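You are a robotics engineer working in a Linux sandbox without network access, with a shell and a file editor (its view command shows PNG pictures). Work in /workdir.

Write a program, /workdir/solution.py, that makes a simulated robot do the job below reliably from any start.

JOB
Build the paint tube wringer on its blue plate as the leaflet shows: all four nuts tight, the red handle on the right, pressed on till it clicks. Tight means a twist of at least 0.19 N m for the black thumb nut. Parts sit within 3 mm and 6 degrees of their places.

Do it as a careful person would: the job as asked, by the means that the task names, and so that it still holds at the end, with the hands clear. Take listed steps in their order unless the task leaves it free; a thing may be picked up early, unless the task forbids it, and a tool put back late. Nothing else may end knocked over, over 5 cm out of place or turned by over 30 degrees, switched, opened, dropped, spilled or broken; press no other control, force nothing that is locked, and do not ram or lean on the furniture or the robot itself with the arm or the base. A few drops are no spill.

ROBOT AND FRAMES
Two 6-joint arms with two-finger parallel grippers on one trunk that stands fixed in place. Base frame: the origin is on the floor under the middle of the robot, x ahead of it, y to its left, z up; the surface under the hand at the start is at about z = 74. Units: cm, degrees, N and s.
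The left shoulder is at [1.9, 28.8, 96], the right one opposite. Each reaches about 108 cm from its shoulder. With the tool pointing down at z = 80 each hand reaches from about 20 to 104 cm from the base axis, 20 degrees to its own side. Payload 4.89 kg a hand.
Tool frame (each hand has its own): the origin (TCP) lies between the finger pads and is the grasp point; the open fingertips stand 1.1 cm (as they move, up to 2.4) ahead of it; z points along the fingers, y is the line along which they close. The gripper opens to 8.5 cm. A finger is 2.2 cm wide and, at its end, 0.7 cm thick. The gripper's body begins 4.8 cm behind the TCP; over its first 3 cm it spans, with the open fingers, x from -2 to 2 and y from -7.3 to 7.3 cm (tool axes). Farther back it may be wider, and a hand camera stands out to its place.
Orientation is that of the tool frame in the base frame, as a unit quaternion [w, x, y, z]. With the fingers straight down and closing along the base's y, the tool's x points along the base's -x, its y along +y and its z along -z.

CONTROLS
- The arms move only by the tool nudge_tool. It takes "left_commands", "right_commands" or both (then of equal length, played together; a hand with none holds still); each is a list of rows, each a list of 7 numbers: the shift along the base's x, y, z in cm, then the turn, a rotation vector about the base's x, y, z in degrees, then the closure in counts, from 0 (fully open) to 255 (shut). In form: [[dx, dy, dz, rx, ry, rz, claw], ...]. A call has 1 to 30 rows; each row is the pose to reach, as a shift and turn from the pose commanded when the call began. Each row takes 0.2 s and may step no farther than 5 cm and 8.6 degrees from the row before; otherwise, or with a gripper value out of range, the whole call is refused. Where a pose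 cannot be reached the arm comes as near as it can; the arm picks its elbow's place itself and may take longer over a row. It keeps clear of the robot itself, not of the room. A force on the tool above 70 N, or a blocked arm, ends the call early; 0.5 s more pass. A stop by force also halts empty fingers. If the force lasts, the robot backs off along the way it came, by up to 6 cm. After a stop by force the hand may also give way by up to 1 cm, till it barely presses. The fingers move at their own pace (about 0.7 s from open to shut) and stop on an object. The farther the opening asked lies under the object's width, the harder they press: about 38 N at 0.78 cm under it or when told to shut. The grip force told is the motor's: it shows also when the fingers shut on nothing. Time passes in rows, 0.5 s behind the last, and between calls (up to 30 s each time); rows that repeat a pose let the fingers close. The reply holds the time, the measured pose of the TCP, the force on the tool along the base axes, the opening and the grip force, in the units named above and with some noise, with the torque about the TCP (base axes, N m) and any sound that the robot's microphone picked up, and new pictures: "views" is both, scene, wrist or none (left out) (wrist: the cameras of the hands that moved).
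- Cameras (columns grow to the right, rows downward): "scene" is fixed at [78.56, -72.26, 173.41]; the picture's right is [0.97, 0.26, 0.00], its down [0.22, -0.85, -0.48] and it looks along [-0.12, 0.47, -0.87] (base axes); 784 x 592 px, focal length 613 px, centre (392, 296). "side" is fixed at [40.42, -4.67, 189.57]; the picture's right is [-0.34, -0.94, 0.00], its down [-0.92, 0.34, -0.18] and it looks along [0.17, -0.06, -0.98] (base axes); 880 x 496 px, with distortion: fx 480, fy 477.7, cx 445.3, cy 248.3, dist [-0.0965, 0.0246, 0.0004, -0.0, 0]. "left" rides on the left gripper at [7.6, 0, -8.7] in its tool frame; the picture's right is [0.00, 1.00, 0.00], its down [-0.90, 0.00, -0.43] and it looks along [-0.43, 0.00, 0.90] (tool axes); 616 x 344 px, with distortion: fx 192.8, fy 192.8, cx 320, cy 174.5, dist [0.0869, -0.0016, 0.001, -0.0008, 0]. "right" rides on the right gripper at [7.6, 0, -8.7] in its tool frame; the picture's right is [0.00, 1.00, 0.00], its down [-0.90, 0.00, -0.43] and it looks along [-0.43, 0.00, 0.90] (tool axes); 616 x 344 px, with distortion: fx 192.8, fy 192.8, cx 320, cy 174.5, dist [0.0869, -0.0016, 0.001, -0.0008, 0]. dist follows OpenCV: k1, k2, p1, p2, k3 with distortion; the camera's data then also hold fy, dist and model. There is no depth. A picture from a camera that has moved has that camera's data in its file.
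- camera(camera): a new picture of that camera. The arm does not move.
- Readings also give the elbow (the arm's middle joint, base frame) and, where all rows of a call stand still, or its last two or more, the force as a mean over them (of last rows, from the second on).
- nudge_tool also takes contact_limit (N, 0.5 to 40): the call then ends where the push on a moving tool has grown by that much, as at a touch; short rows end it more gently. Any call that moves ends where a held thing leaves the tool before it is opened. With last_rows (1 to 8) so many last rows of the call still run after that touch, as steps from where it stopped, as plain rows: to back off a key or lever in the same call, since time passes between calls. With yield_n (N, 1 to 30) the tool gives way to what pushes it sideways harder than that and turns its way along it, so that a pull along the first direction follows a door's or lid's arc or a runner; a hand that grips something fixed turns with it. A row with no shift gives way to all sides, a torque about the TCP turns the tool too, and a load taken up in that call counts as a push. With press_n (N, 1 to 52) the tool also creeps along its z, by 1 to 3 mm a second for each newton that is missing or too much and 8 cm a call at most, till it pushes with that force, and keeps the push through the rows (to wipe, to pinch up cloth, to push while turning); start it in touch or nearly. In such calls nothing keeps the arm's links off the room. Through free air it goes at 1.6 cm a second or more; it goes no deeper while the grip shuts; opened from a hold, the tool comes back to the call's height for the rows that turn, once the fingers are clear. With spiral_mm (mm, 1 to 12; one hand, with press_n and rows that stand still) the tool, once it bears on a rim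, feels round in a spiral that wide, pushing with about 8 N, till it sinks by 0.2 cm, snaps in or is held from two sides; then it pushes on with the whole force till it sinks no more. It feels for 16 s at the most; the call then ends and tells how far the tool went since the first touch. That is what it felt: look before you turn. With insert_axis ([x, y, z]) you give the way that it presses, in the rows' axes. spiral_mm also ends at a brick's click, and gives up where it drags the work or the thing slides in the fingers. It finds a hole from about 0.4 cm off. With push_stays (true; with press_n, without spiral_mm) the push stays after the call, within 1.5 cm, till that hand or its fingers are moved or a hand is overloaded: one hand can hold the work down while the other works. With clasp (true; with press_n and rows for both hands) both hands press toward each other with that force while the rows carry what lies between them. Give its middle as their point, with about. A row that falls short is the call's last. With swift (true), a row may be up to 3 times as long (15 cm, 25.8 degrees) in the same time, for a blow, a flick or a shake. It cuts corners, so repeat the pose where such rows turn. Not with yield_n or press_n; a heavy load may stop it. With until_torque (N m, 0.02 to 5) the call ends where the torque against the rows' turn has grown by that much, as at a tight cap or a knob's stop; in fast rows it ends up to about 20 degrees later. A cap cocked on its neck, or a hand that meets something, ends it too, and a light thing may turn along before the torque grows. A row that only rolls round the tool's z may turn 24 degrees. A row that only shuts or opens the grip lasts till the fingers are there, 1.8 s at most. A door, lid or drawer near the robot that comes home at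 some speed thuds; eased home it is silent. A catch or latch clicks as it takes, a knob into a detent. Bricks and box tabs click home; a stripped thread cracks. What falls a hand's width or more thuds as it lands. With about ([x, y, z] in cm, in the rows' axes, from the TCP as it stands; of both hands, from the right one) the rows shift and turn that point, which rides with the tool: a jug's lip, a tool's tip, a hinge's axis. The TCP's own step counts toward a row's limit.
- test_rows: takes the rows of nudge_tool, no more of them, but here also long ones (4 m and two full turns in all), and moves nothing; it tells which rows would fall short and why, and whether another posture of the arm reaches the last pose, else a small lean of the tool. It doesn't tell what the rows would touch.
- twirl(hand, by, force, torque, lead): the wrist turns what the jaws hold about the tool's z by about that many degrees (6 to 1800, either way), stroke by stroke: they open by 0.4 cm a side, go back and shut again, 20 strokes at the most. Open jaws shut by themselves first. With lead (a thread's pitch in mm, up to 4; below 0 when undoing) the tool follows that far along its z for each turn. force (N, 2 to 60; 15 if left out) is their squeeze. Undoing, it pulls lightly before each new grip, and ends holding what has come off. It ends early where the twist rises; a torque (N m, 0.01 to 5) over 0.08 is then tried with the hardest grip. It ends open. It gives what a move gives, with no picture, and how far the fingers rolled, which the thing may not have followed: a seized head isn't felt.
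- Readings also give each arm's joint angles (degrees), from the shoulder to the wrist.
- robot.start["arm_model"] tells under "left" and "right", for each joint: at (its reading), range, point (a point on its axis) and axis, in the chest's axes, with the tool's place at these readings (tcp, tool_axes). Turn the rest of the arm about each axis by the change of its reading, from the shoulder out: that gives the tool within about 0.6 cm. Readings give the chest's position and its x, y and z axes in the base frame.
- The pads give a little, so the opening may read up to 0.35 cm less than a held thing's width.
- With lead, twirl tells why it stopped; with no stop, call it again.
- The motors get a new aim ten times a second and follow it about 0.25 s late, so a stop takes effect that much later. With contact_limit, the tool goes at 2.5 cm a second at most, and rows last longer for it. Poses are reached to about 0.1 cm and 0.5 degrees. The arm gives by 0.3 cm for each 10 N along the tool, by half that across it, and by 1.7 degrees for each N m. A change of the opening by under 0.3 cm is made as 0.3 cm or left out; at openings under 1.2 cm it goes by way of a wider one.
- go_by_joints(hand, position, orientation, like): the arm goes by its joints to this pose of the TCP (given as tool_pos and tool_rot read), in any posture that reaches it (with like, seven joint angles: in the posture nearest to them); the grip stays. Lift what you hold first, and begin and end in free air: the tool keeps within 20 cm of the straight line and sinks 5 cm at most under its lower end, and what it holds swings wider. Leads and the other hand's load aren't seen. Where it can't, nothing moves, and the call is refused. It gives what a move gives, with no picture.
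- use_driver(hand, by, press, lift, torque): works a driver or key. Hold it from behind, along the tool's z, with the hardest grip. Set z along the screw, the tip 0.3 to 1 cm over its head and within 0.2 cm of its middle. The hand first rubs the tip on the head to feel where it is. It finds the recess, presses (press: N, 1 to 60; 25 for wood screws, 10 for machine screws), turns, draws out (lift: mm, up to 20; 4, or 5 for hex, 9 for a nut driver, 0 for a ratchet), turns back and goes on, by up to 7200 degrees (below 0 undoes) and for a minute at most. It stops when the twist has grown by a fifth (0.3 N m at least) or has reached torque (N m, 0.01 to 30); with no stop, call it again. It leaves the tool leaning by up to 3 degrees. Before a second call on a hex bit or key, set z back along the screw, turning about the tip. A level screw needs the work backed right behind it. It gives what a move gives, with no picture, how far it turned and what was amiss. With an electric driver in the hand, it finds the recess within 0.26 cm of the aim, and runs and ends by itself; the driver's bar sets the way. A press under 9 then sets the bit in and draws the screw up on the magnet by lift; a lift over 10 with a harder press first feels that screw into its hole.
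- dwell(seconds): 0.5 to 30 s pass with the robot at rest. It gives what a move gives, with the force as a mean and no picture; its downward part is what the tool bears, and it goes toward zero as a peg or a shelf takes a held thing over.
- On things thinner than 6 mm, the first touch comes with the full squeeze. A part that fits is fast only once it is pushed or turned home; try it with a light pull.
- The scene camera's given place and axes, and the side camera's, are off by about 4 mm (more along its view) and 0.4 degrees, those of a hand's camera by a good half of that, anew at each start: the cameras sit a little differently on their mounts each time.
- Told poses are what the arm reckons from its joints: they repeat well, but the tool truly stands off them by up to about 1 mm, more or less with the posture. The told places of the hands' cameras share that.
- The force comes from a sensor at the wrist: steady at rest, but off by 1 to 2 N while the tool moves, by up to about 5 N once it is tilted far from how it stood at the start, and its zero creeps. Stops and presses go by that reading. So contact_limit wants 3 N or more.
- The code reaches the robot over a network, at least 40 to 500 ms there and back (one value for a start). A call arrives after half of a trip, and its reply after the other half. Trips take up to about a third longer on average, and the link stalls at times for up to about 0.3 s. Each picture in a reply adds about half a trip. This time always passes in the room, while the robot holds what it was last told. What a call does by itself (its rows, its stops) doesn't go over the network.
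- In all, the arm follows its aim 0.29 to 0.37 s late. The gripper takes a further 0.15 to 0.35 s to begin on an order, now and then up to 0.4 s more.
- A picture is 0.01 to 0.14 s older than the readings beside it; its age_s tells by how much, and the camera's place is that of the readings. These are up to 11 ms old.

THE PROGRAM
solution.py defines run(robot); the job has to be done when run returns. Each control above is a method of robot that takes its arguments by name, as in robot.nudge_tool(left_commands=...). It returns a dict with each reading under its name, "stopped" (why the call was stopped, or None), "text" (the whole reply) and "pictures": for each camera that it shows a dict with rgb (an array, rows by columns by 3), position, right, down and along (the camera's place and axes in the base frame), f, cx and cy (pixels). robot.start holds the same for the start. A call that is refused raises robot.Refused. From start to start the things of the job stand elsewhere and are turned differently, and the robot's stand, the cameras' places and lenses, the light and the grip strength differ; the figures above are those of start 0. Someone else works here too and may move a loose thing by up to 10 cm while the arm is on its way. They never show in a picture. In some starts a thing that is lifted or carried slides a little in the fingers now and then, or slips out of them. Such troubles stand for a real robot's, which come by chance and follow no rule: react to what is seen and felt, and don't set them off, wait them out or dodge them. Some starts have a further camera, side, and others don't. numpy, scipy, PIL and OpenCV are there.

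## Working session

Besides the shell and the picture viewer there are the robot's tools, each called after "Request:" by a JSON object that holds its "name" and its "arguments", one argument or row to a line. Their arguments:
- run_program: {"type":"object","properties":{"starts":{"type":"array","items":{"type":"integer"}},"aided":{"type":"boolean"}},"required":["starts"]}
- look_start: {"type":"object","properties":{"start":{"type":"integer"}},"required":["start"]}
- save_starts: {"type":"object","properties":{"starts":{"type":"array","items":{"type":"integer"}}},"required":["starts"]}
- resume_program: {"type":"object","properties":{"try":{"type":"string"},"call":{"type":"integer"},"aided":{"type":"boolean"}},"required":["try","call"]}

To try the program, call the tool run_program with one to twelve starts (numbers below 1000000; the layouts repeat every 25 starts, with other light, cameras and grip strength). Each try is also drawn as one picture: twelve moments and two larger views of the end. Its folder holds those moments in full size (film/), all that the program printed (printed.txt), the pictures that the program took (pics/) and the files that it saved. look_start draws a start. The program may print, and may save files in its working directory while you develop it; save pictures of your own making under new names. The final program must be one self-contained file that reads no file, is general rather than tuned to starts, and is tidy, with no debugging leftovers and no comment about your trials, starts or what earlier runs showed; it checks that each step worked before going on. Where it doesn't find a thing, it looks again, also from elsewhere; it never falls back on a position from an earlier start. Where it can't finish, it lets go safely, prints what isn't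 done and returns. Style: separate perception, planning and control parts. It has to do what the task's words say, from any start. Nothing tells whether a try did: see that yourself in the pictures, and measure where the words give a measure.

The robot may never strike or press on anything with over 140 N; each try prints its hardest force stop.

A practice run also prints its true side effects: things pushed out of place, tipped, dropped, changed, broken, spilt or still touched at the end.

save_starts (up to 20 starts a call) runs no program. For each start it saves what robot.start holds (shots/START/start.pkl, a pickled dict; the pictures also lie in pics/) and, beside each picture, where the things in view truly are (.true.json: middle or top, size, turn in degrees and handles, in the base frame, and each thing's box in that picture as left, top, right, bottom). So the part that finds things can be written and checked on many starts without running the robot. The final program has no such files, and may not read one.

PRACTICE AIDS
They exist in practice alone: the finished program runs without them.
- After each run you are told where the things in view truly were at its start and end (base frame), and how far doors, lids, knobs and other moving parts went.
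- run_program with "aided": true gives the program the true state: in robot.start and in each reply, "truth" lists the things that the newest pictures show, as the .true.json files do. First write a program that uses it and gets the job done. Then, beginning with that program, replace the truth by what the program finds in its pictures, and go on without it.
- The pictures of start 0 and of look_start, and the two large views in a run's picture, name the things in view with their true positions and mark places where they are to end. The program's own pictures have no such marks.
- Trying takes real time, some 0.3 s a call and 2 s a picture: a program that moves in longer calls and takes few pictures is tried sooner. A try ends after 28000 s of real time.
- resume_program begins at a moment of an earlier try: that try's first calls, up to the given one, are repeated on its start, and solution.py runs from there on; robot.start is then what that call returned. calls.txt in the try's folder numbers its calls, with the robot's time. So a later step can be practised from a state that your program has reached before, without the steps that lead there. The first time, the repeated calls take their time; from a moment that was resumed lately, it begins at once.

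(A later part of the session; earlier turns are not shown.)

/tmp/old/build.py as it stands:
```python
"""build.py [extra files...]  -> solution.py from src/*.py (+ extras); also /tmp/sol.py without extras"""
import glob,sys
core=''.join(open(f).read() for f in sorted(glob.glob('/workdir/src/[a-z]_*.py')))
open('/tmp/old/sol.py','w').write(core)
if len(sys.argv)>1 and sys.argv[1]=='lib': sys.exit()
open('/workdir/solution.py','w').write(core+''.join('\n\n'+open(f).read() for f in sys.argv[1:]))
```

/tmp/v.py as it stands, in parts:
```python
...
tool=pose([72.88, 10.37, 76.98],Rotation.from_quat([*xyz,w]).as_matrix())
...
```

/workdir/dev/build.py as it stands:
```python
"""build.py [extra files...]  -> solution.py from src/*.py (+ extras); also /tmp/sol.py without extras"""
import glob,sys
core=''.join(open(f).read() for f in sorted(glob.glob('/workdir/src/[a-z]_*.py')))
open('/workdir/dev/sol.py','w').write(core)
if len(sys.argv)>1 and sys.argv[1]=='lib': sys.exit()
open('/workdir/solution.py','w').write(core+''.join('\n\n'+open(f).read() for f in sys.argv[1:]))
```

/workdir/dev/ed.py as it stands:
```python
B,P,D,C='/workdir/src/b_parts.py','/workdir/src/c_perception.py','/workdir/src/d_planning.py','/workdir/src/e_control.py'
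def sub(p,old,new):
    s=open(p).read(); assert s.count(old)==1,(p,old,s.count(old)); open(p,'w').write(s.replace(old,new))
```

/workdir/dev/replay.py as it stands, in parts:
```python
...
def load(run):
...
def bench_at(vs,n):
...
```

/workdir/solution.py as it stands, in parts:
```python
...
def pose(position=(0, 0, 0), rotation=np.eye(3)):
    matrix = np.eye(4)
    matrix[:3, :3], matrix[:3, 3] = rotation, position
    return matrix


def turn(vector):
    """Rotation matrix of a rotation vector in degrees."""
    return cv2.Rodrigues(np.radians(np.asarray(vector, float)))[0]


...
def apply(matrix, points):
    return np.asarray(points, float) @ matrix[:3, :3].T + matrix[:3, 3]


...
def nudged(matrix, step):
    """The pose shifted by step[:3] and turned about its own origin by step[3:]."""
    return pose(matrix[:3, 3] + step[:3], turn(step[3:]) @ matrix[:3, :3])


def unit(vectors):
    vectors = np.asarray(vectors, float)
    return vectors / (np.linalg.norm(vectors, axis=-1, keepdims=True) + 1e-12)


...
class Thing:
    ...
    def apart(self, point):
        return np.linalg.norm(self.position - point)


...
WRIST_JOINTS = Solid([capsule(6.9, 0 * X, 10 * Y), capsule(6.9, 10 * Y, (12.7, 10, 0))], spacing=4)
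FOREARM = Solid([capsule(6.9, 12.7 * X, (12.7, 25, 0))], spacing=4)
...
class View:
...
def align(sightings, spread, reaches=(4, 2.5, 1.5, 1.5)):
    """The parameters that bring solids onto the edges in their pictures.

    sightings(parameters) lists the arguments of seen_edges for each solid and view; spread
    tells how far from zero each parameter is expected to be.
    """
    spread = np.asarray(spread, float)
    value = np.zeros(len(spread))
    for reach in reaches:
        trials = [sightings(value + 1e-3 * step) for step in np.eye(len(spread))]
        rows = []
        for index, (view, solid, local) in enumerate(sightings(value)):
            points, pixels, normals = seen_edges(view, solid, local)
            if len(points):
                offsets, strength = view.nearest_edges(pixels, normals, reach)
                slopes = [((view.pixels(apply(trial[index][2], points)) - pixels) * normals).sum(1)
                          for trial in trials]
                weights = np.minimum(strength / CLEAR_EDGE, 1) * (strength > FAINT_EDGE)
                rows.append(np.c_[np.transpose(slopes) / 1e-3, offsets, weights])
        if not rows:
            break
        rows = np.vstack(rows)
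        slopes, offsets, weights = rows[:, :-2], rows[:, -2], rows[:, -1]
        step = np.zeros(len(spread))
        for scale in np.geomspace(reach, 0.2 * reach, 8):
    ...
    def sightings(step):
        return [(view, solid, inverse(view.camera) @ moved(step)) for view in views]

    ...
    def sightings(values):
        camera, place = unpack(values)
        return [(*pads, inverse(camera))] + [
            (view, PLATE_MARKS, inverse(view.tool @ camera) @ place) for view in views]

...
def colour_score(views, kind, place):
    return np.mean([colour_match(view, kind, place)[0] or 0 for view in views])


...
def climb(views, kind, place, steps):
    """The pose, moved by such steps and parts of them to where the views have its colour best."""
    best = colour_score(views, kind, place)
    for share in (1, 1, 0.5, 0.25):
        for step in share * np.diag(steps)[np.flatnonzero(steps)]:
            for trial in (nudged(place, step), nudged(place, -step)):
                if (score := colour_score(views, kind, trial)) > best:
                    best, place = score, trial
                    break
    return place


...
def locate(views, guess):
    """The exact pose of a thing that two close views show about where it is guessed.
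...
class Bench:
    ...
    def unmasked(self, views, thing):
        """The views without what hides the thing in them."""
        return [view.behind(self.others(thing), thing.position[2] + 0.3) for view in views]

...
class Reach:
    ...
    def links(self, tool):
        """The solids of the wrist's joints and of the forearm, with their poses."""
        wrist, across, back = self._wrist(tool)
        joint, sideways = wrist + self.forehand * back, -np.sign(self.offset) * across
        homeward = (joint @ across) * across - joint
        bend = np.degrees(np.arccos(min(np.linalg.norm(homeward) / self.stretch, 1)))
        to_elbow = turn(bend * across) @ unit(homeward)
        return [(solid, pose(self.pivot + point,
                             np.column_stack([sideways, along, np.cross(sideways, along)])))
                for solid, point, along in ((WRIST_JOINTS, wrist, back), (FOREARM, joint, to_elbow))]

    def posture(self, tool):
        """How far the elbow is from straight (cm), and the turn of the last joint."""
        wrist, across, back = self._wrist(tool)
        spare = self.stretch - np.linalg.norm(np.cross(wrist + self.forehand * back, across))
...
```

```bash
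cd /workdir/dev; python - <<'E'
from ed import *
sub(D,'''        to_elbow = turn(bend * across) @ unit(homeward)
        return [(solid, pose(self.pivot + point,
                             np.column_stack([sideways, along, np.cross(sideways, along)])))
                for solid, point, along in ((WRIST_JOINTS, wrist, back), (FOREARM, joint, to_elbow))]
''','''        to_elbow = turn(bend * across) @ unit(homeward)

        def frame(point, along):
            axes = np.column_stack([sideways, along, np.cross(sideways, along)])
            return pose(self.pivot + point, axes)

        return [(WRIST_JOINTS, frame(wrist, back)), (FOREARM, frame(joint, to_elbow))]
''')
sub(P,"trials = [sightings(value + 1e-3","varied = [sightings(value + 1e-3")
sub(P,'''apply(trial[index][2], points)) - pixels) * normals).sum(1)
                          for trial in trials]''','''apply(other[index][2], points)) - pixels) * normals).sum(1)
                          for other in varied]''')
sub(P,'''            for trial in (nudged(place, step), nudged(place, -step)):
                if (score := colour_score(views, kind, trial)) > best:
                    best, place = score, trial''','''            for moved in (nudged(place, step), nudged(place, -step)):
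                if (score := colour_score(views, kind, moved)) > best:
                    best, place = score, moved''')
E
cd ..; python dev/build.py lib && python dev/lint.py; python dev/build.py; python /tmp/v.py; cd dev; OMP_NUM_THREADS=1 timeout 200 python - <<'E'
from replay import *
vs=load('024_start129'); v=[v for v in vs if 'inspect' in v.tag][:2]; B=bench_at(vs,v[1].n)
t=min(B.loose,key=lambda t:t.apart(v[0].tool[:3,3])); f=locate(B.unmasked(v,t),t); print(f.kind.name,f.position,f.score)
E
cd ..; md5sum solution.py; cp solution.py dev/solution_027.py
```

```text
unused: ['run']
undefined: {'slack'}
2280 lines
458 358 [72, 72] -6.8240543 724 305
[ 37.125 -26.407 117.696]
[[ 49.968  41.905  80.908]
 [ 39.346  41.76  118.641]]
cheek [94.837 -7.08  77.168] 0.6370964847865662
79905794e373d6bfef35a2bbb3640b52  solution.py
```

Request:
{"name": "run_program", "arguments": {
  "starts": [139,140,141,142,143,144,145,146,147,148]
}}

```text
start 139: the program ran to its end; ended at 1250 s after 346 calls; force stops 0; side effects: none; picture: runs/027_start139/film.png
truly, at the start (base frame, cm): wringer cheek middle [69.3, 17.0, 77.1], turned 107.0 degrees; bronze bearing block middle [61.1, -3.0, 74.7], turned 135.0 degrees; black spacer block middle [66.8, 28.3, 75.2], turned 64.0 degrees; white bearing block middle [52.3, -8.4, 74.7], turned 140.0 degrees; red bridge bar middle [67.0, -26.5, 76.1], turned -90.0 degrees; wringer cheek middle [92.5, 21.0, 77.1], turned -132.0 degrees; bronze bearing block middle [72.2, 7.1, 74.7], turned -47.0 degrees; black spacer block middle [83.8, -1.7, 75.2], turned -167.0 degrees; white bearing block middle [59.8, -10.7, 74.7], turned 60.0 degrees; red bridge bar middle [67.0, -31.3, 76.1], turned -90.0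 degrees; silver roller middle [76.2, -32.4, 76.7], turned 158.0 degrees; gold roller middle [81.8, -32.9, 76.7], turned 138.0 degrees; black thumb nut middle [48.8, -26.2, 74.6], turned 12.0 degrees; black thumb nut middle [67.2, -34.6, 75.4], turned 1.0 degrees; black thumb nut middle [54.8, -41.8, 74.6], turned 81.0 degrees; black thumb nut middle [69.8, -42.5, 75.4], turned -90.0 degrees
truly, at the end (base frame, cm): wringer cheek middle [73.5, -3.7, 77.9], turned 90.0 degrees; bronze bearing block middle [61.1, -3.0, 74.7], turned 135.0 degrees; black spacer block middle [66.8, 28.3, 75.2], turned 64.0 degrees; white bearing block middle [52.3, -8.4, 74.7], turned 140.0 degrees; red bridge bar middle [67.0, -26.5, 76.1], turned -90.0 degrees; wringer cheek middle [92.5, 21.0, 77.1], turned -132.0 degrees; bronze bearing block middle [72.2, 7.1, 74.7], turned -47.0 degrees; black spacer block middle [83.8, -1.7, 75.2], turned -167.0 degrees; white bearing block middle [59.8, -10.7, 74.7], turned 60.0 degrees; red bridge bar middle [67.0, -31.3, 76.1], turned -90.0 degrees; silver roller middle [76.2, -32.4, 76.7], turned 158.0 degrees; gold roller middle [81.8, -32.9, 76.7], turned 138.0 degrees; black thumb nut middle [48.8, -26.2, 74.6], turned 12.0 degrees; black thumb nut middle [67.2, -34.6, 75.4], turned 1.0 degrees; black thumb nut middle [54.8, -41.8, 74.6], turned 81.0 degrees; black thumb nut middle [69.8, -42.5, 75.4], turned -90.0 degrees
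Stopped: no cheek is to be seen. Not done: cheek, bronze block, bronze block, silver roller, black spacer, black spacer, gold roller, white block, white block, red bar, red bar, thumb nut, thumb nut, thumb nut, thumb nut, red handle

start 140: the program ran to its end; ended at 1967 s after 580 calls; force stops 0; side effects: none; picture: runs/027_start140/film.png
truly, at the start (base frame, cm): wringer cheek middle [84.9, -19.7, 77.1], turned 176.0 degrees; bronze bearing block middle [72.7, 25.1, 74.7], turned 172.0 degrees; black spacer block middle [67.1, 7.0, 75.2], turned 151.0 degrees; white bearing block middle [85.7, 12.8, 74.7], turned -110.0 degrees; red bridge bar middle [58.3, -26.1, 76.1], turned -99.0 degrees; wringer cheek middle [68.5, 14.4, 77.1], turned -91.0 degrees; bronze bearing block middle [66.5, 21.5, 74.7], turned 43.0 degrees; black spacer block middle [85.5, -1.0, 75.2], turned -78.0 degrees; white bearing block middle [73.4, 7.6, 74.7], turned -90.0 degrees; red bridge bar middle [57.6, -30.8, 76.1], turned -99.0 degrees; silver roller middle [78.8, -34.2, 76.7], turned 176.0 degrees; gold roller middle [84.3, -33.0, 76.7], turned 156.0 degrees; black thumb nut middle [51.7, -36.9, 75.4], turned -72.0 degrees; black thumb nut middle [56.6, -35.6, 75.4], turned 141.0 degrees; black thumb nut middle [53.1, -41.5, 75.4], turned -99.0 degrees; black thumb nut middle [60.5, -45.4, 75.1], turned -109.0 degrees
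truly, at the end (base frame, cm): wringer cheek middle [73.6, -3.7, 77.9], turned -90.0 degrees; bronze bearing block middle [73.6, -14.3, 76.3], turned 90.0 degrees; black spacer block middle [73.6, -14.3, 78.3], turned 90.0 degrees; white bearing block middle [73.6, -14.3, 80.3], turned -90.0 degrees; red bridge bar middle [73.6, -3.7, 81.6], turned -90.0 degrees; wringer cheek middle [73.5, -14.3, 77.9], turned -90.0 degrees; bronze bearing block middle [73.6, -3.7, 76.3], turned 90.0 degrees; black spacer block middle [73.6, -3.6, 78.3], turned -90.0 degrees; white bearing block middle [73.5, -3.7, 80.3], turned -90.0 degrees; red bridge bar middle [73.5, -14.3, 81.6], turned -90.0 degrees; silver roller middle [73.6, -8.9, 77.1], turned 7.0 degrees; gold roller middle [73.5, -9.9, 79.6], turned 130.0 degrees; black thumb nut middle [76.1, -14.3, 82.7], turned -79.0 degrees; black thumb nut middle [76.1, -3.7, 82.7], turned 118.0 degrees; black thumb nut middle [70.9, -3.7, 82.7], turned -110.0 degrees; black thumb nut middle [70.9, -14.3, 82.7], turned -62.0 degrees
The wringer is built.

start 141: the program ran to its end; ended at 1666 s after 529 calls; force stops 0; side effects: none; picture: runs/027_start141/film.png
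truly, at the start (base frame, cm): wringer cheek middle [72.1, -0.6, 77.1], turned -8.0 degrees; bronze bearing block middle [85.1, -19.7, 74.7], turned 34.0 degrees; black spacer block middle [57.7, -24.0, 75.2], turned 66.0 degrees; white bearing block middle [58.1, -6.7, 74.7], turned 121.0 degrees; red bridge bar middle [69.6, -46.0, 76.1], turned -99.0 degrees; wringer cheek middle [82.2, 0.2, 77.1], turned -42.0 degrees; bronze bearing block middle [79.5, -7.0, 74.7], turned 104.0 degrees; black spacer block middle [68.5, -8.7, 75.2], turned -89.0 degrees; white bearing block middle [70.5, 16.8, 74.7], turned -43.0 degrees; red bridge bar middle [68.9, -50.8, 76.1], turned -99.0 degrees; silver roller middle [79.1, -43.9, 76.7], turned 152.0 degrees; gold roller middle [84.7, -45.0, 76.7], turned 132.0 degrees; black thumb nut middle [54.5, -47.9, 74.6], turned -106.0 degrees; black thumb nut middle [70.8, -56.8, 75.4], turned -99.0 degrees; black thumb nut middle [56.2, -60.0, 74.6], turned -15.0 degrees; black thumb nut middle [65.7, -58.7, 75.4], turned 70.0 degrees
truly, at the end (base frame, cm): wringer cheek middle [73.5, -18.7, 77.9], turned 90.0 degrees; bronze bearing block middle [73.5, -18.7, 76.3], turned 90.0 degrees; black spacer block middle [73.5, -18.7, 78.3], turned 90.0 degrees; white bearing block middle [73.5, -18.7, 80.3], turned 90.0 degrees; red bridge bar middle [73.6, -18.8, 81.6], turned -90.0 degrees; wringer cheek middle [73.5, -29.3, 77.9], turned -90.0 degrees; bronze bearing block middle [73.5, -29.3, 76.3], turned 90.0 degrees; black spacer block middle [73.5, -29.3, 78.3], turned -90.0 degrees; white bearing block middle [73.5, -29.3, 80.3], turned -90.0 degrees; red bridge bar middle [73.5, -29.3, 81.6], turned -90.0 degrees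; silver roller middle [73.5, -24.0, 77.1], turned 38.0 degrees; gold roller middle [73.5, -24.9, 79.6], turned 69.0 degrees; black thumb nut middle [76.1, -18.7, 82.7], turned -94.0 degrees; black thumb nut middle [76.1, -29.3, 82.7], turned -87.0 degrees; black thumb nut middle [70.9, -29.3, 82.7], turned -6.0 degrees; black thumb nut middle [70.9, -18.7, 82.7], turned 79.0 degrees
The wringer is built.

start 142: the program ran to its end; ended at 1924 s after 572 calls; force stops 0; side effects: none; picture: runs/027_start142/film.png
truly, at the start (base frame, cm): wringer cheek middle [74.0, 12.5, 77.1], turned -53.0 degrees; bronze bearing block middle [60.2, 12.7, 74.7], turned 119.0 degrees; black spacer block middle [53.7, 3.5, 75.2], turned 139.0 degrees; white bearing block middle [72.5, 5.8, 74.7], turned 52.0 degrees; red bridge bar middle [64.9, -26.1, 76.1], turned -87.0 degrees; wringer cheek middle [61.3, -7.0, 77.1], turned 156.0 degrees; bronze bearing block middle [84.1, 7.3, 74.7], turned 179.0 degrees; black spacer block middle [79.1, 4.6, 75.2], turned 23.0 degrees; white bearing block middle [67.2, 27.3, 74.7], turned 65.0 degrees; red bridge bar middle [65.2, -30.9, 76.1], turned -87.0 degrees; silver roller middle [80.0, -28.2, 76.7], turned 162.0 degrees; gold roller middle [85.6, -28.4, 76.7], turned 142.0 degrees; black thumb nut middle [44.0, -26.2, 74.6], turned -153.0 degrees; black thumb nut middle [68.3, -36.4, 75.4], turned -87.0 degrees; black thumb nut middle [64.4, -43.1, 75.4], turned 80.0 degrees; black thumb nut middle [77.5, -38.3, 74.6], turned 33.0 degrees
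truly, at the end (base frame, cm): wringer cheek middle [73.5, -14.3, 77.9], turned 90.0 degrees; bronze bearing block middle [73.5, -14.3, 76.3], turned 90.0 degrees; black spacer block middle [73.5, -14.3, 78.3], turned 90.0 degrees; white bearing block middle [73.5, -3.7, 80.3], turned 90.0 degrees; red bridge bar middle [73.6, -3.6, 81.6], turned 90.0 degrees; wringer cheek middle [73.5, -3.7, 77.9], turned -90.0 degrees; bronze bearing block middle [73.5, -3.7, 76.3], turned 90.0 degrees; black spacer block middle [73.5, -3.7, 78.3], turned -90.0 degrees; white bearing block middle [73.5, -14.3, 80.3], turned 90.0 degrees; red bridge bar middle [73.5, -14.3, 81.6], turned -90.0 degrees; silver roller middle [73.5, -8.9, 77.1], turned 8.0 degrees; gold roller middle [73.4, -9.8, 79.6], turned 177.0 degrees; black thumb nut middle [70.9, -3.7, 82.7], turned 176.0 degrees; black thumb nut middle [76.1, -3.7, 82.7], turned -108.0 degrees; black thumb nut middle [70.9, -14.3, 82.7], turned 71.0 degrees; black thumb nut middle [76.1, -14.3, 82.7], turned 26.0 degrees
The wringer is built.

start 143: the program ran to its end; ended at 1868 s after 571 calls; force stops 0; side effects: none; picture: runs/027_start143/film.png
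truly, at the start (base frame, cm): wringer cheek middle [80.0, -3.0, 77.1], turned -23.0 degrees; bronze bearing block middle [90.2, -11.7, 74.7], turned 147.0 degrees; black spacer block middle [74.6, -4.6, 75.2], turned 93.0 degrees; white bearing block middle [68.9, 3.4, 74.7], turned 65.0 degrees; red bridge bar middle [72.5, -40.9, 76.1], turned -92.0 degrees; wringer cheek middle [88.7, -1.2, 77.1], turned -90.0 degrees; bronze bearing block middle [88.0, -20.0, 74.7], turned -17.0 degrees; black spacer block middle [75.6, 8.1, 75.2], turned -147.0 degrees; white bearing block middle [87.3, 13.0, 74.7], turned -126.0 degrees; red bridge bar middle [72.3, -45.7, 76.1], turned -92.0 degrees; silver roller middle [84.0, -36.5, 76.7], turned 126.0 degrees; gold roller middle [88.5, -39.9, 76.7], turned 106.0 degrees; black thumb nut middle [56.8, -34.8, 74.6], turned 176.0 degrees; black thumb nut middle [74.8, -51.5, 75.4], turned -92.0 degrees; black thumb nut middle [57.3, -41.4, 74.6], turned -72.0 degrees; black thumb nut middle [76.2, -59.4, 75.4], turned -172.0 degrees
truly, at the end (base frame, cm): wringer cheek middle [78.5, -13.7, 77.9], turned 90.0 degrees; bronze bearing block middle [78.5, -24.3, 76.3], turned 90.0 degrees; black spacer block middle [78.5, -13.7, 78.3], turned 90.0 degrees; white bearing block middle [78.5, -13.7, 80.3], turned 90.0 degrees; red bridge bar middle [78.5, -13.7, 81.6], turned -90.0 degrees; wringer cheek middle [78.5, -24.3, 77.9], turned -90.0 degrees; bronze bearing block middle [78.6, -13.7, 76.3], turned -90.0 degrees; black spacer block middle [78.5, -24.3, 78.3], turned -90.0 degrees; white bearing block middle [78.5, -24.3, 80.3], turned -90.0 degrees; red bridge bar middle [78.5, -24.3, 81.6], turned -90.0 degrees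; silver roller middle [78.5, -19.0, 77.1], turned 0.0 degrees; gold roller middle [78.5, -19.9, 79.6], turned 178.0 degrees; black thumb nut middle [81.1, -13.7, 82.7], turned 153.0 degrees; black thumb nut middle [75.9, -13.7, 82.7], turned -99.0 degrees; black thumb nut middle [81.1, -24.3, 82.7], turned -77.0 degrees; black thumb nut middle [75.9, -24.3, 82.7], turned -177.0 degrees
The wringer is built.

start 144: the program ran to its end; ended at 2110 s after 598 calls; force stops 0; side effects: none; picture: runs/027_start144/film.png
truly, at the start (base frame, cm): wringer cheek middle [66.9, -2.8, 77.1], turned 32.0 degrees; bronze bearing block middle [80.2, 10.0, 74.7], turned -12.0 degrees; black spacer block middle [77.4, 30.3, 75.2], turned -76.0 degrees; white bearing block middle [87.2, -13.6, 74.7], turned -51.0 degrees; red bridge bar middle [71.8, -29.2, 76.1], turned -95.0 degrees; wringer cheek middle [62.2, -15.3, 77.1], turned 110.0 degrees; bronze bearing block middle [86.8, 8.7, 74.7], turned 135.0 degrees; black spacer block middle [89.4, 1.9, 75.2], turned -140.0 degrees; white bearing block middle [57.8, 17.2, 74.7], turned 52.0 degrees; red bridge bar middle [71.4, -34.0, 76.1], turned -95.0 degrees; silver roller middle [83.4, -28.5, 76.7], turned -179.0 degrees; gold roller middle [88.8, -26.8, 76.7], turned 161.0 degrees; black thumb nut middle [55.3, -35.3, 74.6], turned 10.0 degrees; black thumb nut middle [73.7, -39.9, 75.4], turned -95.0 degrees; black thumb nut middle [67.4, -48.1, 75.0], turned 5.0 degrees; black thumb nut middle [84.9, -44.3, 74.6], turned 101.0 degrees
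truly, at the end (base frame, cm): wringer cheek middle [78.6, -3.7, 77.9], turned 90.0 degrees; bronze bearing block middle [78.6, -3.7, 76.3], turned -89.0 degrees; black spacer block middle [78.5, -14.3, 78.3], turned -90.0 degrees; white bearing block middle [78.6, -3.7, 80.3], turned -90.0 degrees; red bridge bar middle [78.5, -3.7, 81.6], turned -90.0 degrees; wringer cheek middle [78.5, -14.3, 77.9], turned 90.0 degrees; bronze bearing block middle [78.5, -14.3, 76.3], turned 90.0 degrees; black spacer block middle [78.6, -3.7, 78.3], turned -90.0 degrees; white bearing block middle [78.5, -14.3, 80.3], turned 90.0 degrees; red bridge bar middle [78.6, -14.3, 81.6], turned -90.0 degrees; silver roller middle [78.5, -9.0, 77.1], turned 27.0 degrees; gold roller middle [78.5, -9.9, 79.6], turned 71.0 degrees; black thumb nut middle [81.1, -14.3, 82.7], turned 4.0 degrees; black thumb nut middle [81.1, -3.7, 82.7], turned -98.0 degrees; black thumb nut middle [75.9, -14.3, 82.7], turned 89.0 degrees; black thumb nut middle [75.9, -3.7, 82.7], turned 91.0 degrees
The wringer is built.

start 145: the program ran to its end; ended at 1919 s after 597 calls; force stops 0; side effects: none; picture: runs/027_start145/film.png
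truly, at the start (base frame, cm): wringer cheek middle [75.9, -2.7, 77.1], turned 103.0 degrees; bronze bearing block middle [59.8, 10.6, 74.7], turned -47.0 degrees; black spacer block middle [63.3, -25.9, 75.2], turned -143.0 degrees; white bearing block middle [78.1, -33.2, 74.7], turned 70.0 degrees; red bridge bar middle [73.8, -40.0, 76.1], turned -85.0 degrees; wringer cheek middle [91.5, -25.0, 77.1], turned -175.0 degrees; bronze bearing block middle [66.3, -8.7, 74.7], turned 179.0 degrees; black spacer block middle [65.6, -16.8, 75.2], turned 0.0 degrees; white bearing block middle [88.1, -16.1, 74.7], turned 167.0 degrees; red bridge bar middle [74.2, -44.8, 76.1], turned -85.0 degrees; silver roller middle [84.9, -43.7, 76.7], turned 159.0 degrees; gold roller middle [90.6, -44.1, 76.7], turned 139.0 degrees; black thumb nut middle [58.5, -31.7, 74.6], turned -51.0 degrees; black thumb nut middle [78.6, -48.6, 75.4], turned 154.0 degrees; black thumb nut middle [62.1, -43.0, 74.6], turned 64.0 degrees; black thumb nut middle [77.9, -55.8, 75.4], turned -85.0 degrees
truly, at the end (base frame, cm): wringer cheek middle [78.5, -24.3, 77.9], turned 90.0 degrees; bronze bearing block middle [78.5, -24.3, 76.3], turned -90.0 degrees; black spacer block middle [78.5, -24.3, 78.3], turned -90.0 degrees; white bearing block middle [78.5, -24.3, 80.3], turned 90.0 degrees; red bridge bar middle [78.4, -13.7, 81.6], turned -90.0 degrees; wringer cheek middle [78.5, -13.7, 77.9], turned -90.0 degrees; bronze bearing block middle [78.5, -13.7, 76.3], turned 90.0 degrees; black spacer block middle [78.5, -13.7, 78.3], turned -90.0 degrees; white bearing block middle [78.5, -13.7, 80.3], turned 90.0 degrees; red bridge bar middle [78.5, -24.3, 81.6], turned -90.0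 degrees; silver roller middle [78.5, -18.9, 77.1], turned 24.0 degrees; gold roller middle [78.5, -19.9, 79.6], turned 75.0 degrees; black thumb nut middle [81.1, -13.7, 82.7], turned -73.0 degrees; black thumb nut middle [75.9, -13.7, 82.7], turned 143.0 degrees; black thumb nut middle [81.1, -24.3, 82.7], turned 55.0 degrees; black thumb nut middle [75.9, -24.3, 82.7], turned -94.0 degrees
white block: it has slipped out of the fingers
red bar: it has slipped out of the fingers
The wringer is built.

start 146: the program ran to its end; ended at 2038 s after 569 calls; force stops 0; side effects: none; picture: runs/027_start146/film.png
truly, at the start (base frame, cm): wringer cheek middle [77.2, 2.7, 77.1], turned -97.0 degrees; bronze bearing block middle [87.8, 12.7, 74.7], turned -172.0 degrees; black spacer block middle [77.8, -4.8, 75.2], turned -23.0 degrees; white bearing block middle [64.3, 8.0, 74.7], turned 54.0 degrees; red bridge bar middle [59.1, -31.3, 76.1], turned -92.0 degrees; wringer cheek middle [96.0, 10.1, 77.1], turned 27.0 degrees; bronze bearing block middle [58.6, -21.1, 74.7], turned 72.0 degrees; black spacer block middle [85.8, -14.4, 75.2], turned -129.0 degrees; white bearing block middle [61.0, -12.4, 74.7], turned -141.0 degrees; red bridge bar middle [58.9, -36.1, 76.1], turned -92.0 degrees; silver roller middle [76.7, -38.2, 76.7], turned 145.0 degrees; gold roller middle [82.1, -40.0, 76.7], turned 125.0 degrees; black thumb nut middle [56.0, -41.7, 75.4], turned -92.0 degrees; black thumb nut middle [61.5, -41.9, 75.4], turned -92.0 degrees; black thumb nut middle [53.9, -46.6, 75.4], turned -125.0 degrees; black thumb nut middle [82.0, -55.5, 74.6], turned 83.0 degrees
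truly, at the end (base frame, cm): wringer cheek middle [73.5, -13.8, 77.9], turned -90.0 degrees; bronze bearing block middle [73.5, -24.3, 76.3], turned 89.0 degrees; black spacer block middle [73.6, -24.3, 78.3], turned -90.0 degrees; white bearing block middle [73.6, -24.3, 80.3], turned 90.0 degrees; red bridge bar middle [73.5, -13.7, 81.6], turned -90.0 degrees; wringer cheek middle [73.5, -24.3, 77.9], turned 90.0 degrees; black spacer block middle [73.5, -13.7, 78.3], turned -90.0 degrees; white bearing block middle [73.5, -13.7, 80.3], turned -90.0 degrees; red bridge bar middle [73.5, -24.3, 81.6], turned -89.0 degrees; silver roller middle [73.5, -19.2, 77.1], turned 69.0 degrees; gold roller middle [73.5, -19.8, 79.6], turned 80.0 degrees; black thumb nut middle [76.1, -24.3, 82.7], turned -97.0 degrees; black thumb nut middle [76.1, -13.7, 82.7], turned -95.0 degrees; black thumb nut middle [70.9, -13.7, 82.7], turned -133.0 degrees; black thumb nut middle [70.9, -24.3, 82.7], turned 78.0 degrees; red winding handle middle [73.5, -28.0, 79.6], turned 3.0 degrees
The wringer is built.

start 147: the program ran to its end; ended at 2025 s after 631 calls; force stops 0; side effects: none; picture: runs/027_start147/film.png
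truly, at the start (base frame, cm): wringer cheek middle [60.6, 5.6, 77.1], turned 71.0 degrees; bronze bearing block middle [64.9, 11.1, 74.7], turned -159.0 degrees; black spacer block middle [65.6, -7.8, 75.2], turned 48.0 degrees; white bearing block middle [79.8, 0.2, 74.7], turned -161.0 degrees; red bridge bar middle [72.5, -29.8, 76.1], turned -90.0 degrees; wringer cheek middle [86.4, -12.3, 77.1], turned -32.0 degrees; bronze bearing block middle [87.3, 7.0, 74.7], turned 117.0 degrees; black spacer block middle [83.2, 18.9, 75.2], turned -33.0 degrees; white bearing block middle [106.9, 13.1, 74.7], turned -125.0 degrees; red bridge bar middle [72.5, -34.6, 76.1], turned -90.0 degrees; silver roller middle [83.2, -32.1, 76.7], turned 158.0 degrees; gold roller middle [88.8, -32.6, 76.7], turned 138.0 degrees; black thumb nut middle [52.6, -29.0, 74.6], turned 75.0 degrees; black thumb nut middle [76.3, -41.6, 75.4], turned -169.0 degrees; black thumb nut middle [52.5, -47.2, 74.6], turned -21.0 degrees; black thumb nut middle [70.4, -44.7, 75.4], turned 37.0 degrees
truly, at the end (base frame, cm): wringer cheek middle [78.5, -19.4, 77.9], turned 90.0 degrees; bronze bearing block middle [78.5, -8.7, 76.3], turned 90.0 degrees; black spacer block middle [78.5, -8.7, 78.3], turned 90.0 degrees; white bearing block middle [78.5, -8.8, 80.3], turned 90.0 degrees; red bridge bar middle [78.6, -8.7, 81.6], turned -90.0 degrees; wringer cheek middle [78.5, -8.8, 77.9], turned 90.0 degrees; bronze bearing block middle [78.5, -19.4, 76.3], turned 90.0 degrees; black spacer block middle [78.5, -19.4, 78.3], turned -90.0 degrees; white bearing block middle [78.5, -19.3, 80.3], turned -90.0 degrees; red bridge bar middle [78.4, -19.3, 81.6], turned -90.0 degrees; silver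 roller middle [78.5, -13.8, 77.1], turned 5.0 degrees; gold roller middle [78.5, -14.8, 79.6], turned 66.0 degrees; black thumb nut middle [81.1, -19.3, 82.7], turned 51.0 degrees; black thumb nut middle [81.1, -8.7, 82.7], turned -180.0 degrees; black thumb nut middle [75.9, -19.3, 82.7], turned -17.0 degrees; black thumb nut middle [75.9, -8.7, 82.7], turned 28.0 degrees
bronze block: it is no longer where it was
The wringer is built.

start 148: the program ran to its end; ended at 1963 s after 599 calls; force stops 0; side effects: none; picture: runs/027_start148/film.png
truly, at the start (base frame, cm): wringer cheek middle [103.1, 11.7, 77.1], turned -3.0 degrees; bronze bearing block middle [71.7, -15.9, 74.7], turned 32.0 degrees; black spacer block middle [66.0, 3.5, 75.2], turned 108.0 degrees; white bearing block middle [93.8, -20.9, 74.7], turned -64.0 degrees; red bridge bar middle [78.6, -41.8, 76.1], turned -89.0 degrees; wringer cheek middle [64.0, -11.6, 77.1], turned 122.0 degrees; bronze bearing block middle [76.4, 1.1, 74.7], turned -59.0 degrees; black spacer block middle [88.2, -31.9, 75.2], turned 106.0 degrees; white bearing block middle [93.4, 17.6, 74.7], turned -129.0 degrees; red bridge bar middle [78.7, -46.6, 76.1], turned -89.0 degrees; silver roller middle [90.0, -41.8, 76.7], turned 136.0 degrees; gold roller middle [95.0, -44.4, 76.7], turned 116.0 degrees; black thumb nut middle [66.9, -39.1, 74.6], turned -51.0 degrees; black thumb nut middle [78.7, -52.2, 75.4], turned -124.0 degrees; black thumb nut middle [63.8, -51.9, 74.6], turned -25.0 degrees; black thumb nut middle [80.2, -59.0, 75.4], turned 126.0 degrees
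truly, at the end (base frame, cm): wringer cheek middle [83.6, -24.3, 77.9], turned 90.0 degrees; bronze bearing block middle [83.5, -13.7, 76.3], turned 90.0 degrees; black spacer block middle [83.6, -24.3, 78.3], turned 90.0 degrees; white bearing block middle [83.5, -13.7, 80.3], turned -90.0 degrees; red bridge bar middle [83.5, -13.6, 81.6], turned -90.0 degrees; wringer cheek middle [83.5, -13.7, 77.9], turned 90.0 degrees; bronze bearing block middle [83.6, -24.3, 76.3], turned -90.0 degrees; black spacer block middle [83.6, -13.7, 78.3], turned 90.0 degrees; white bearing block middle [83.6, -24.3, 80.3], turned -90.0 degrees; red bridge bar middle [83.6, -24.3, 81.6], turned -90.0 degrees; silver roller middle [83.6, -19.1, 77.1], turned 80.0 degrees; gold roller middle [83.5, -19.7, 79.6], turned 80.0 degrees; black thumb nut middle [86.1, -13.7, 82.7], turned -52.0 degrees; black thumb nut middle [86.1, -24.3, 82.7], turned -131.0 degrees; black thumb nut middle [80.9, -13.7, 82.7], turned -14.0 degrees; black thumb nut middle [80.9, -24.3, 82.7], turned 137.0 degrees
cheek: it has slipped out of the fingers
red bar: it has slipped out of the fingers
The wringer is built.
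```

View /workdir/runs/027_start139/film.png

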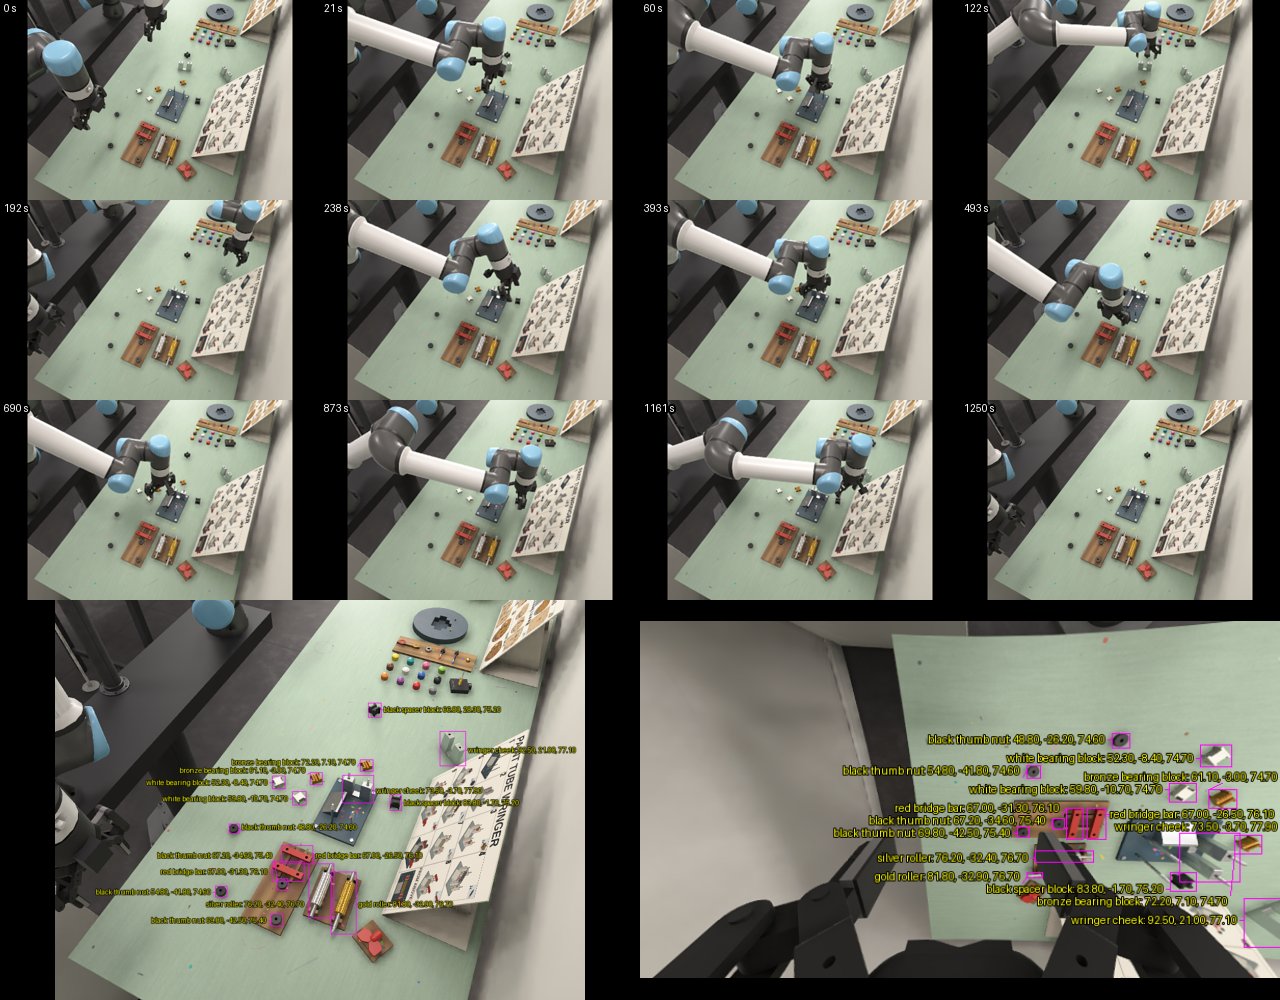

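```bash
cd /workdir; ls runs/027_start139/pics | wc -l; ls runs/027_start139/pics | grep png | tr '\n' ' ' | cut -c1-2500; cat runs/027_start139/pics/002_left.json | head -c 700
```

```text
308
000_left.png 000_right.png 000_scene.png 000_side.png 002_left.png 004_left.png 007_left.png 009_left.png 014_right.png 016_right.png 019_right.png 021_right.png 024_right.png 026_right.png 029_right.png 031_right.png 034_right.png 036_right.png 039_right.png 042_right.png 054_right.png 057_right.png 061_right.png 068_right.png 072_right.png 079_right.png 085_left.png 087_left.png 090_left.png 092_left.png 095_left.png 097_left.png 100_left.png 102_left.png 104_left.png 108_right.png 110_right.png 112_right.png 115_right.png 117_right.png 119_right.png 121_right.png 124_right.png 128_right.png 131_right.png 134_right.png 136_right.png 138_right.png 142_right.png 144_right.png 147_right.png 149_right.png 151_right.png 156_right.png 158_right.png 160_right.png 163_right.png 165_right.png 169_right.png 171_right.png 173_right.png 175_right.png 178_right.png 181_right.png 183_right.png 186_right.png 188_right.png 190_right.png 193_right.png 195_right.png 198_left.png 200_left.png 202_left.png 205_left.png 208_right.png 210_right.png 212_right.png 214_right.png 216_right.png 218_right.png 221_right.png 223_right.png 227_right.png 229_right.png 231_right.png 235_right.png 237_right.png 239_right.png 241_right.png 243_right.png 247_right.png 250_right.png 252_right.png 254_right.png 256_right.png 260_right.png 262_right.png 264_right.png 266_right.png 268_right.png 272_right.png 274_right.png 276_right.png 278_right.png 280_right.png 282_right.png 285_right.png 287_right.png 289_right.png 291_right.png 293_right.png 296_right.png 299_left.png 301_left.png 303_left.png 305_left.png 308_right.png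 310_right.png 312_right.png 314_right.png 317_right.png 319_right.png 321_right.png 323_right.png 325_right.png 328_right.png 330_right.png 333_right.png 335_right.png 337_right.png 339_right.png 341_right.png 344_right.png 346_right.png 348_right.png 350_right.png 352_right.png 355_right.png 357_right.png 360_right.png 362_right.png 364_right.png 366_right.png 368_right.png 370_right.png 372_right.png 374_right.png 378_right.png 380_right.png 382_right.png 384_right.png 386_right.png 391_left.png 394_left.png 
{"position": [41.5, 20.03, 105.74], "right": [0.0009, 1.0, 0.0013], "down": [0.9032, -0.0014, 0.4292], "along": [0.4292, 0.0007, -0.9032], "f": 192.8, "cx": 320.0, "cy": 174.5, "fy": 192.8, "dist": [0.0869, -0.0016, 0.001, -0.0008, 0], "model": "radial", "age_s": 0.05}
```

```bash
cd /workdir; python dev/build.py dev/log.py
```

```text
(no output)
```

Request:
{"name": "run_program", "arguments": {
  "starts": [139],
  "aided": true
}}

```text
start 139: the program ran to its end; ended at 3503 s after 923 calls; force stops 0; side effects: none; picture: runs/028_start139/film.png
truly, at the start (base frame, cm): wringer cheek middle [69.3, 17.0, 77.1], turned 107.0 degrees; bronze bearing block middle [61.1, -3.0, 74.7], turned 135.0 degrees; black spacer block middle [66.8, 28.3, 75.2], turned 64.0 degrees; white bearing block middle [52.3, -8.4, 74.7], turned 140.0 degrees; red bridge bar middle [67.0, -26.5, 76.1], turned -90.0 degrees; wringer cheek middle [92.5, 21.0, 77.1], turned -132.0 degrees; bronze bearing block middle [72.2, 7.1, 74.7], turned -47.0 degrees; black spacer block middle [83.8, -1.7, 75.2], turned -167.0 degrees; white bearing block middle [59.8, -10.7, 74.7], turned 60.0 degrees; red bridge bar middle [67.0, -31.3, 76.1], turned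 -90.0 degrees; silver roller middle [76.2, -32.4, 76.7], turned 158.0 degrees; gold roller middle [81.8, -32.9, 76.7], turned 138.0 degrees; black thumb nut middle [48.8, -26.2, 74.6], turned 12.0 degrees; black thumb nut middle [67.2, -34.6, 75.4], turned 1.0 degrees; black thumb nut middle [54.8, -41.8, 74.6], turned 81.0 degrees; black thumb nut middle [69.8, -42.5, 75.4], turned -90.0 degrees
truly, at the end (base frame, cm): wringer cheek middle [73.5, -3.7, 77.9], turned 90.0 degrees; bronze bearing block middle [61.1, -3.0, 74.7], turned 135.0 degrees; black spacer block middle [66.8, 28.3, 75.2], turned 64.0 degrees; white bearing block middle [52.3, -8.4, 74.7], turned 140.0 degrees; red bridge bar middle [67.0, -26.5, 76.1], turned -90.0 degrees; wringer cheek middle [92.5, 21.0, 77.1], turned -132.0 degrees; bronze bearing block middle [72.2, 7.1, 74.7], turned -47.0 degrees; black spacer block middle [63.0, 7.0, 75.2], turned 180.0 degrees; white bearing block middle [59.8, -10.7, 74.7], turned 60.0 degrees; red bridge bar middle [67.0, -31.3, 76.1], turned -90.0 degrees; silver roller middle [76.2, -32.4, 76.7], turned 158.0 degrees; gold roller middle [81.8, -32.9, 76.7], turned 138.0 degrees; black thumb nut middle [48.8, -26.2, 74.6], turned 12.0 degrees; black thumb nut middle [67.2, -34.6, 75.4], turned 1.0 degrees; black thumb nut middle [54.8, -41.8, 74.6], turned 81.0 degrees; black thumb nut middle [69.8, -42.5, 75.4], turned -90.0 degrees
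Stopped: no cheek is to be seen. Not done: cheek, bronze block, bronze block, silver roller, black spacer, black spacer, gold roller, white block, white block, red bar, red bar, thumb nut, thumb nut, thumb nut, thumb nut, red handle
calls 923 time 3502.7 cpu 1400
```

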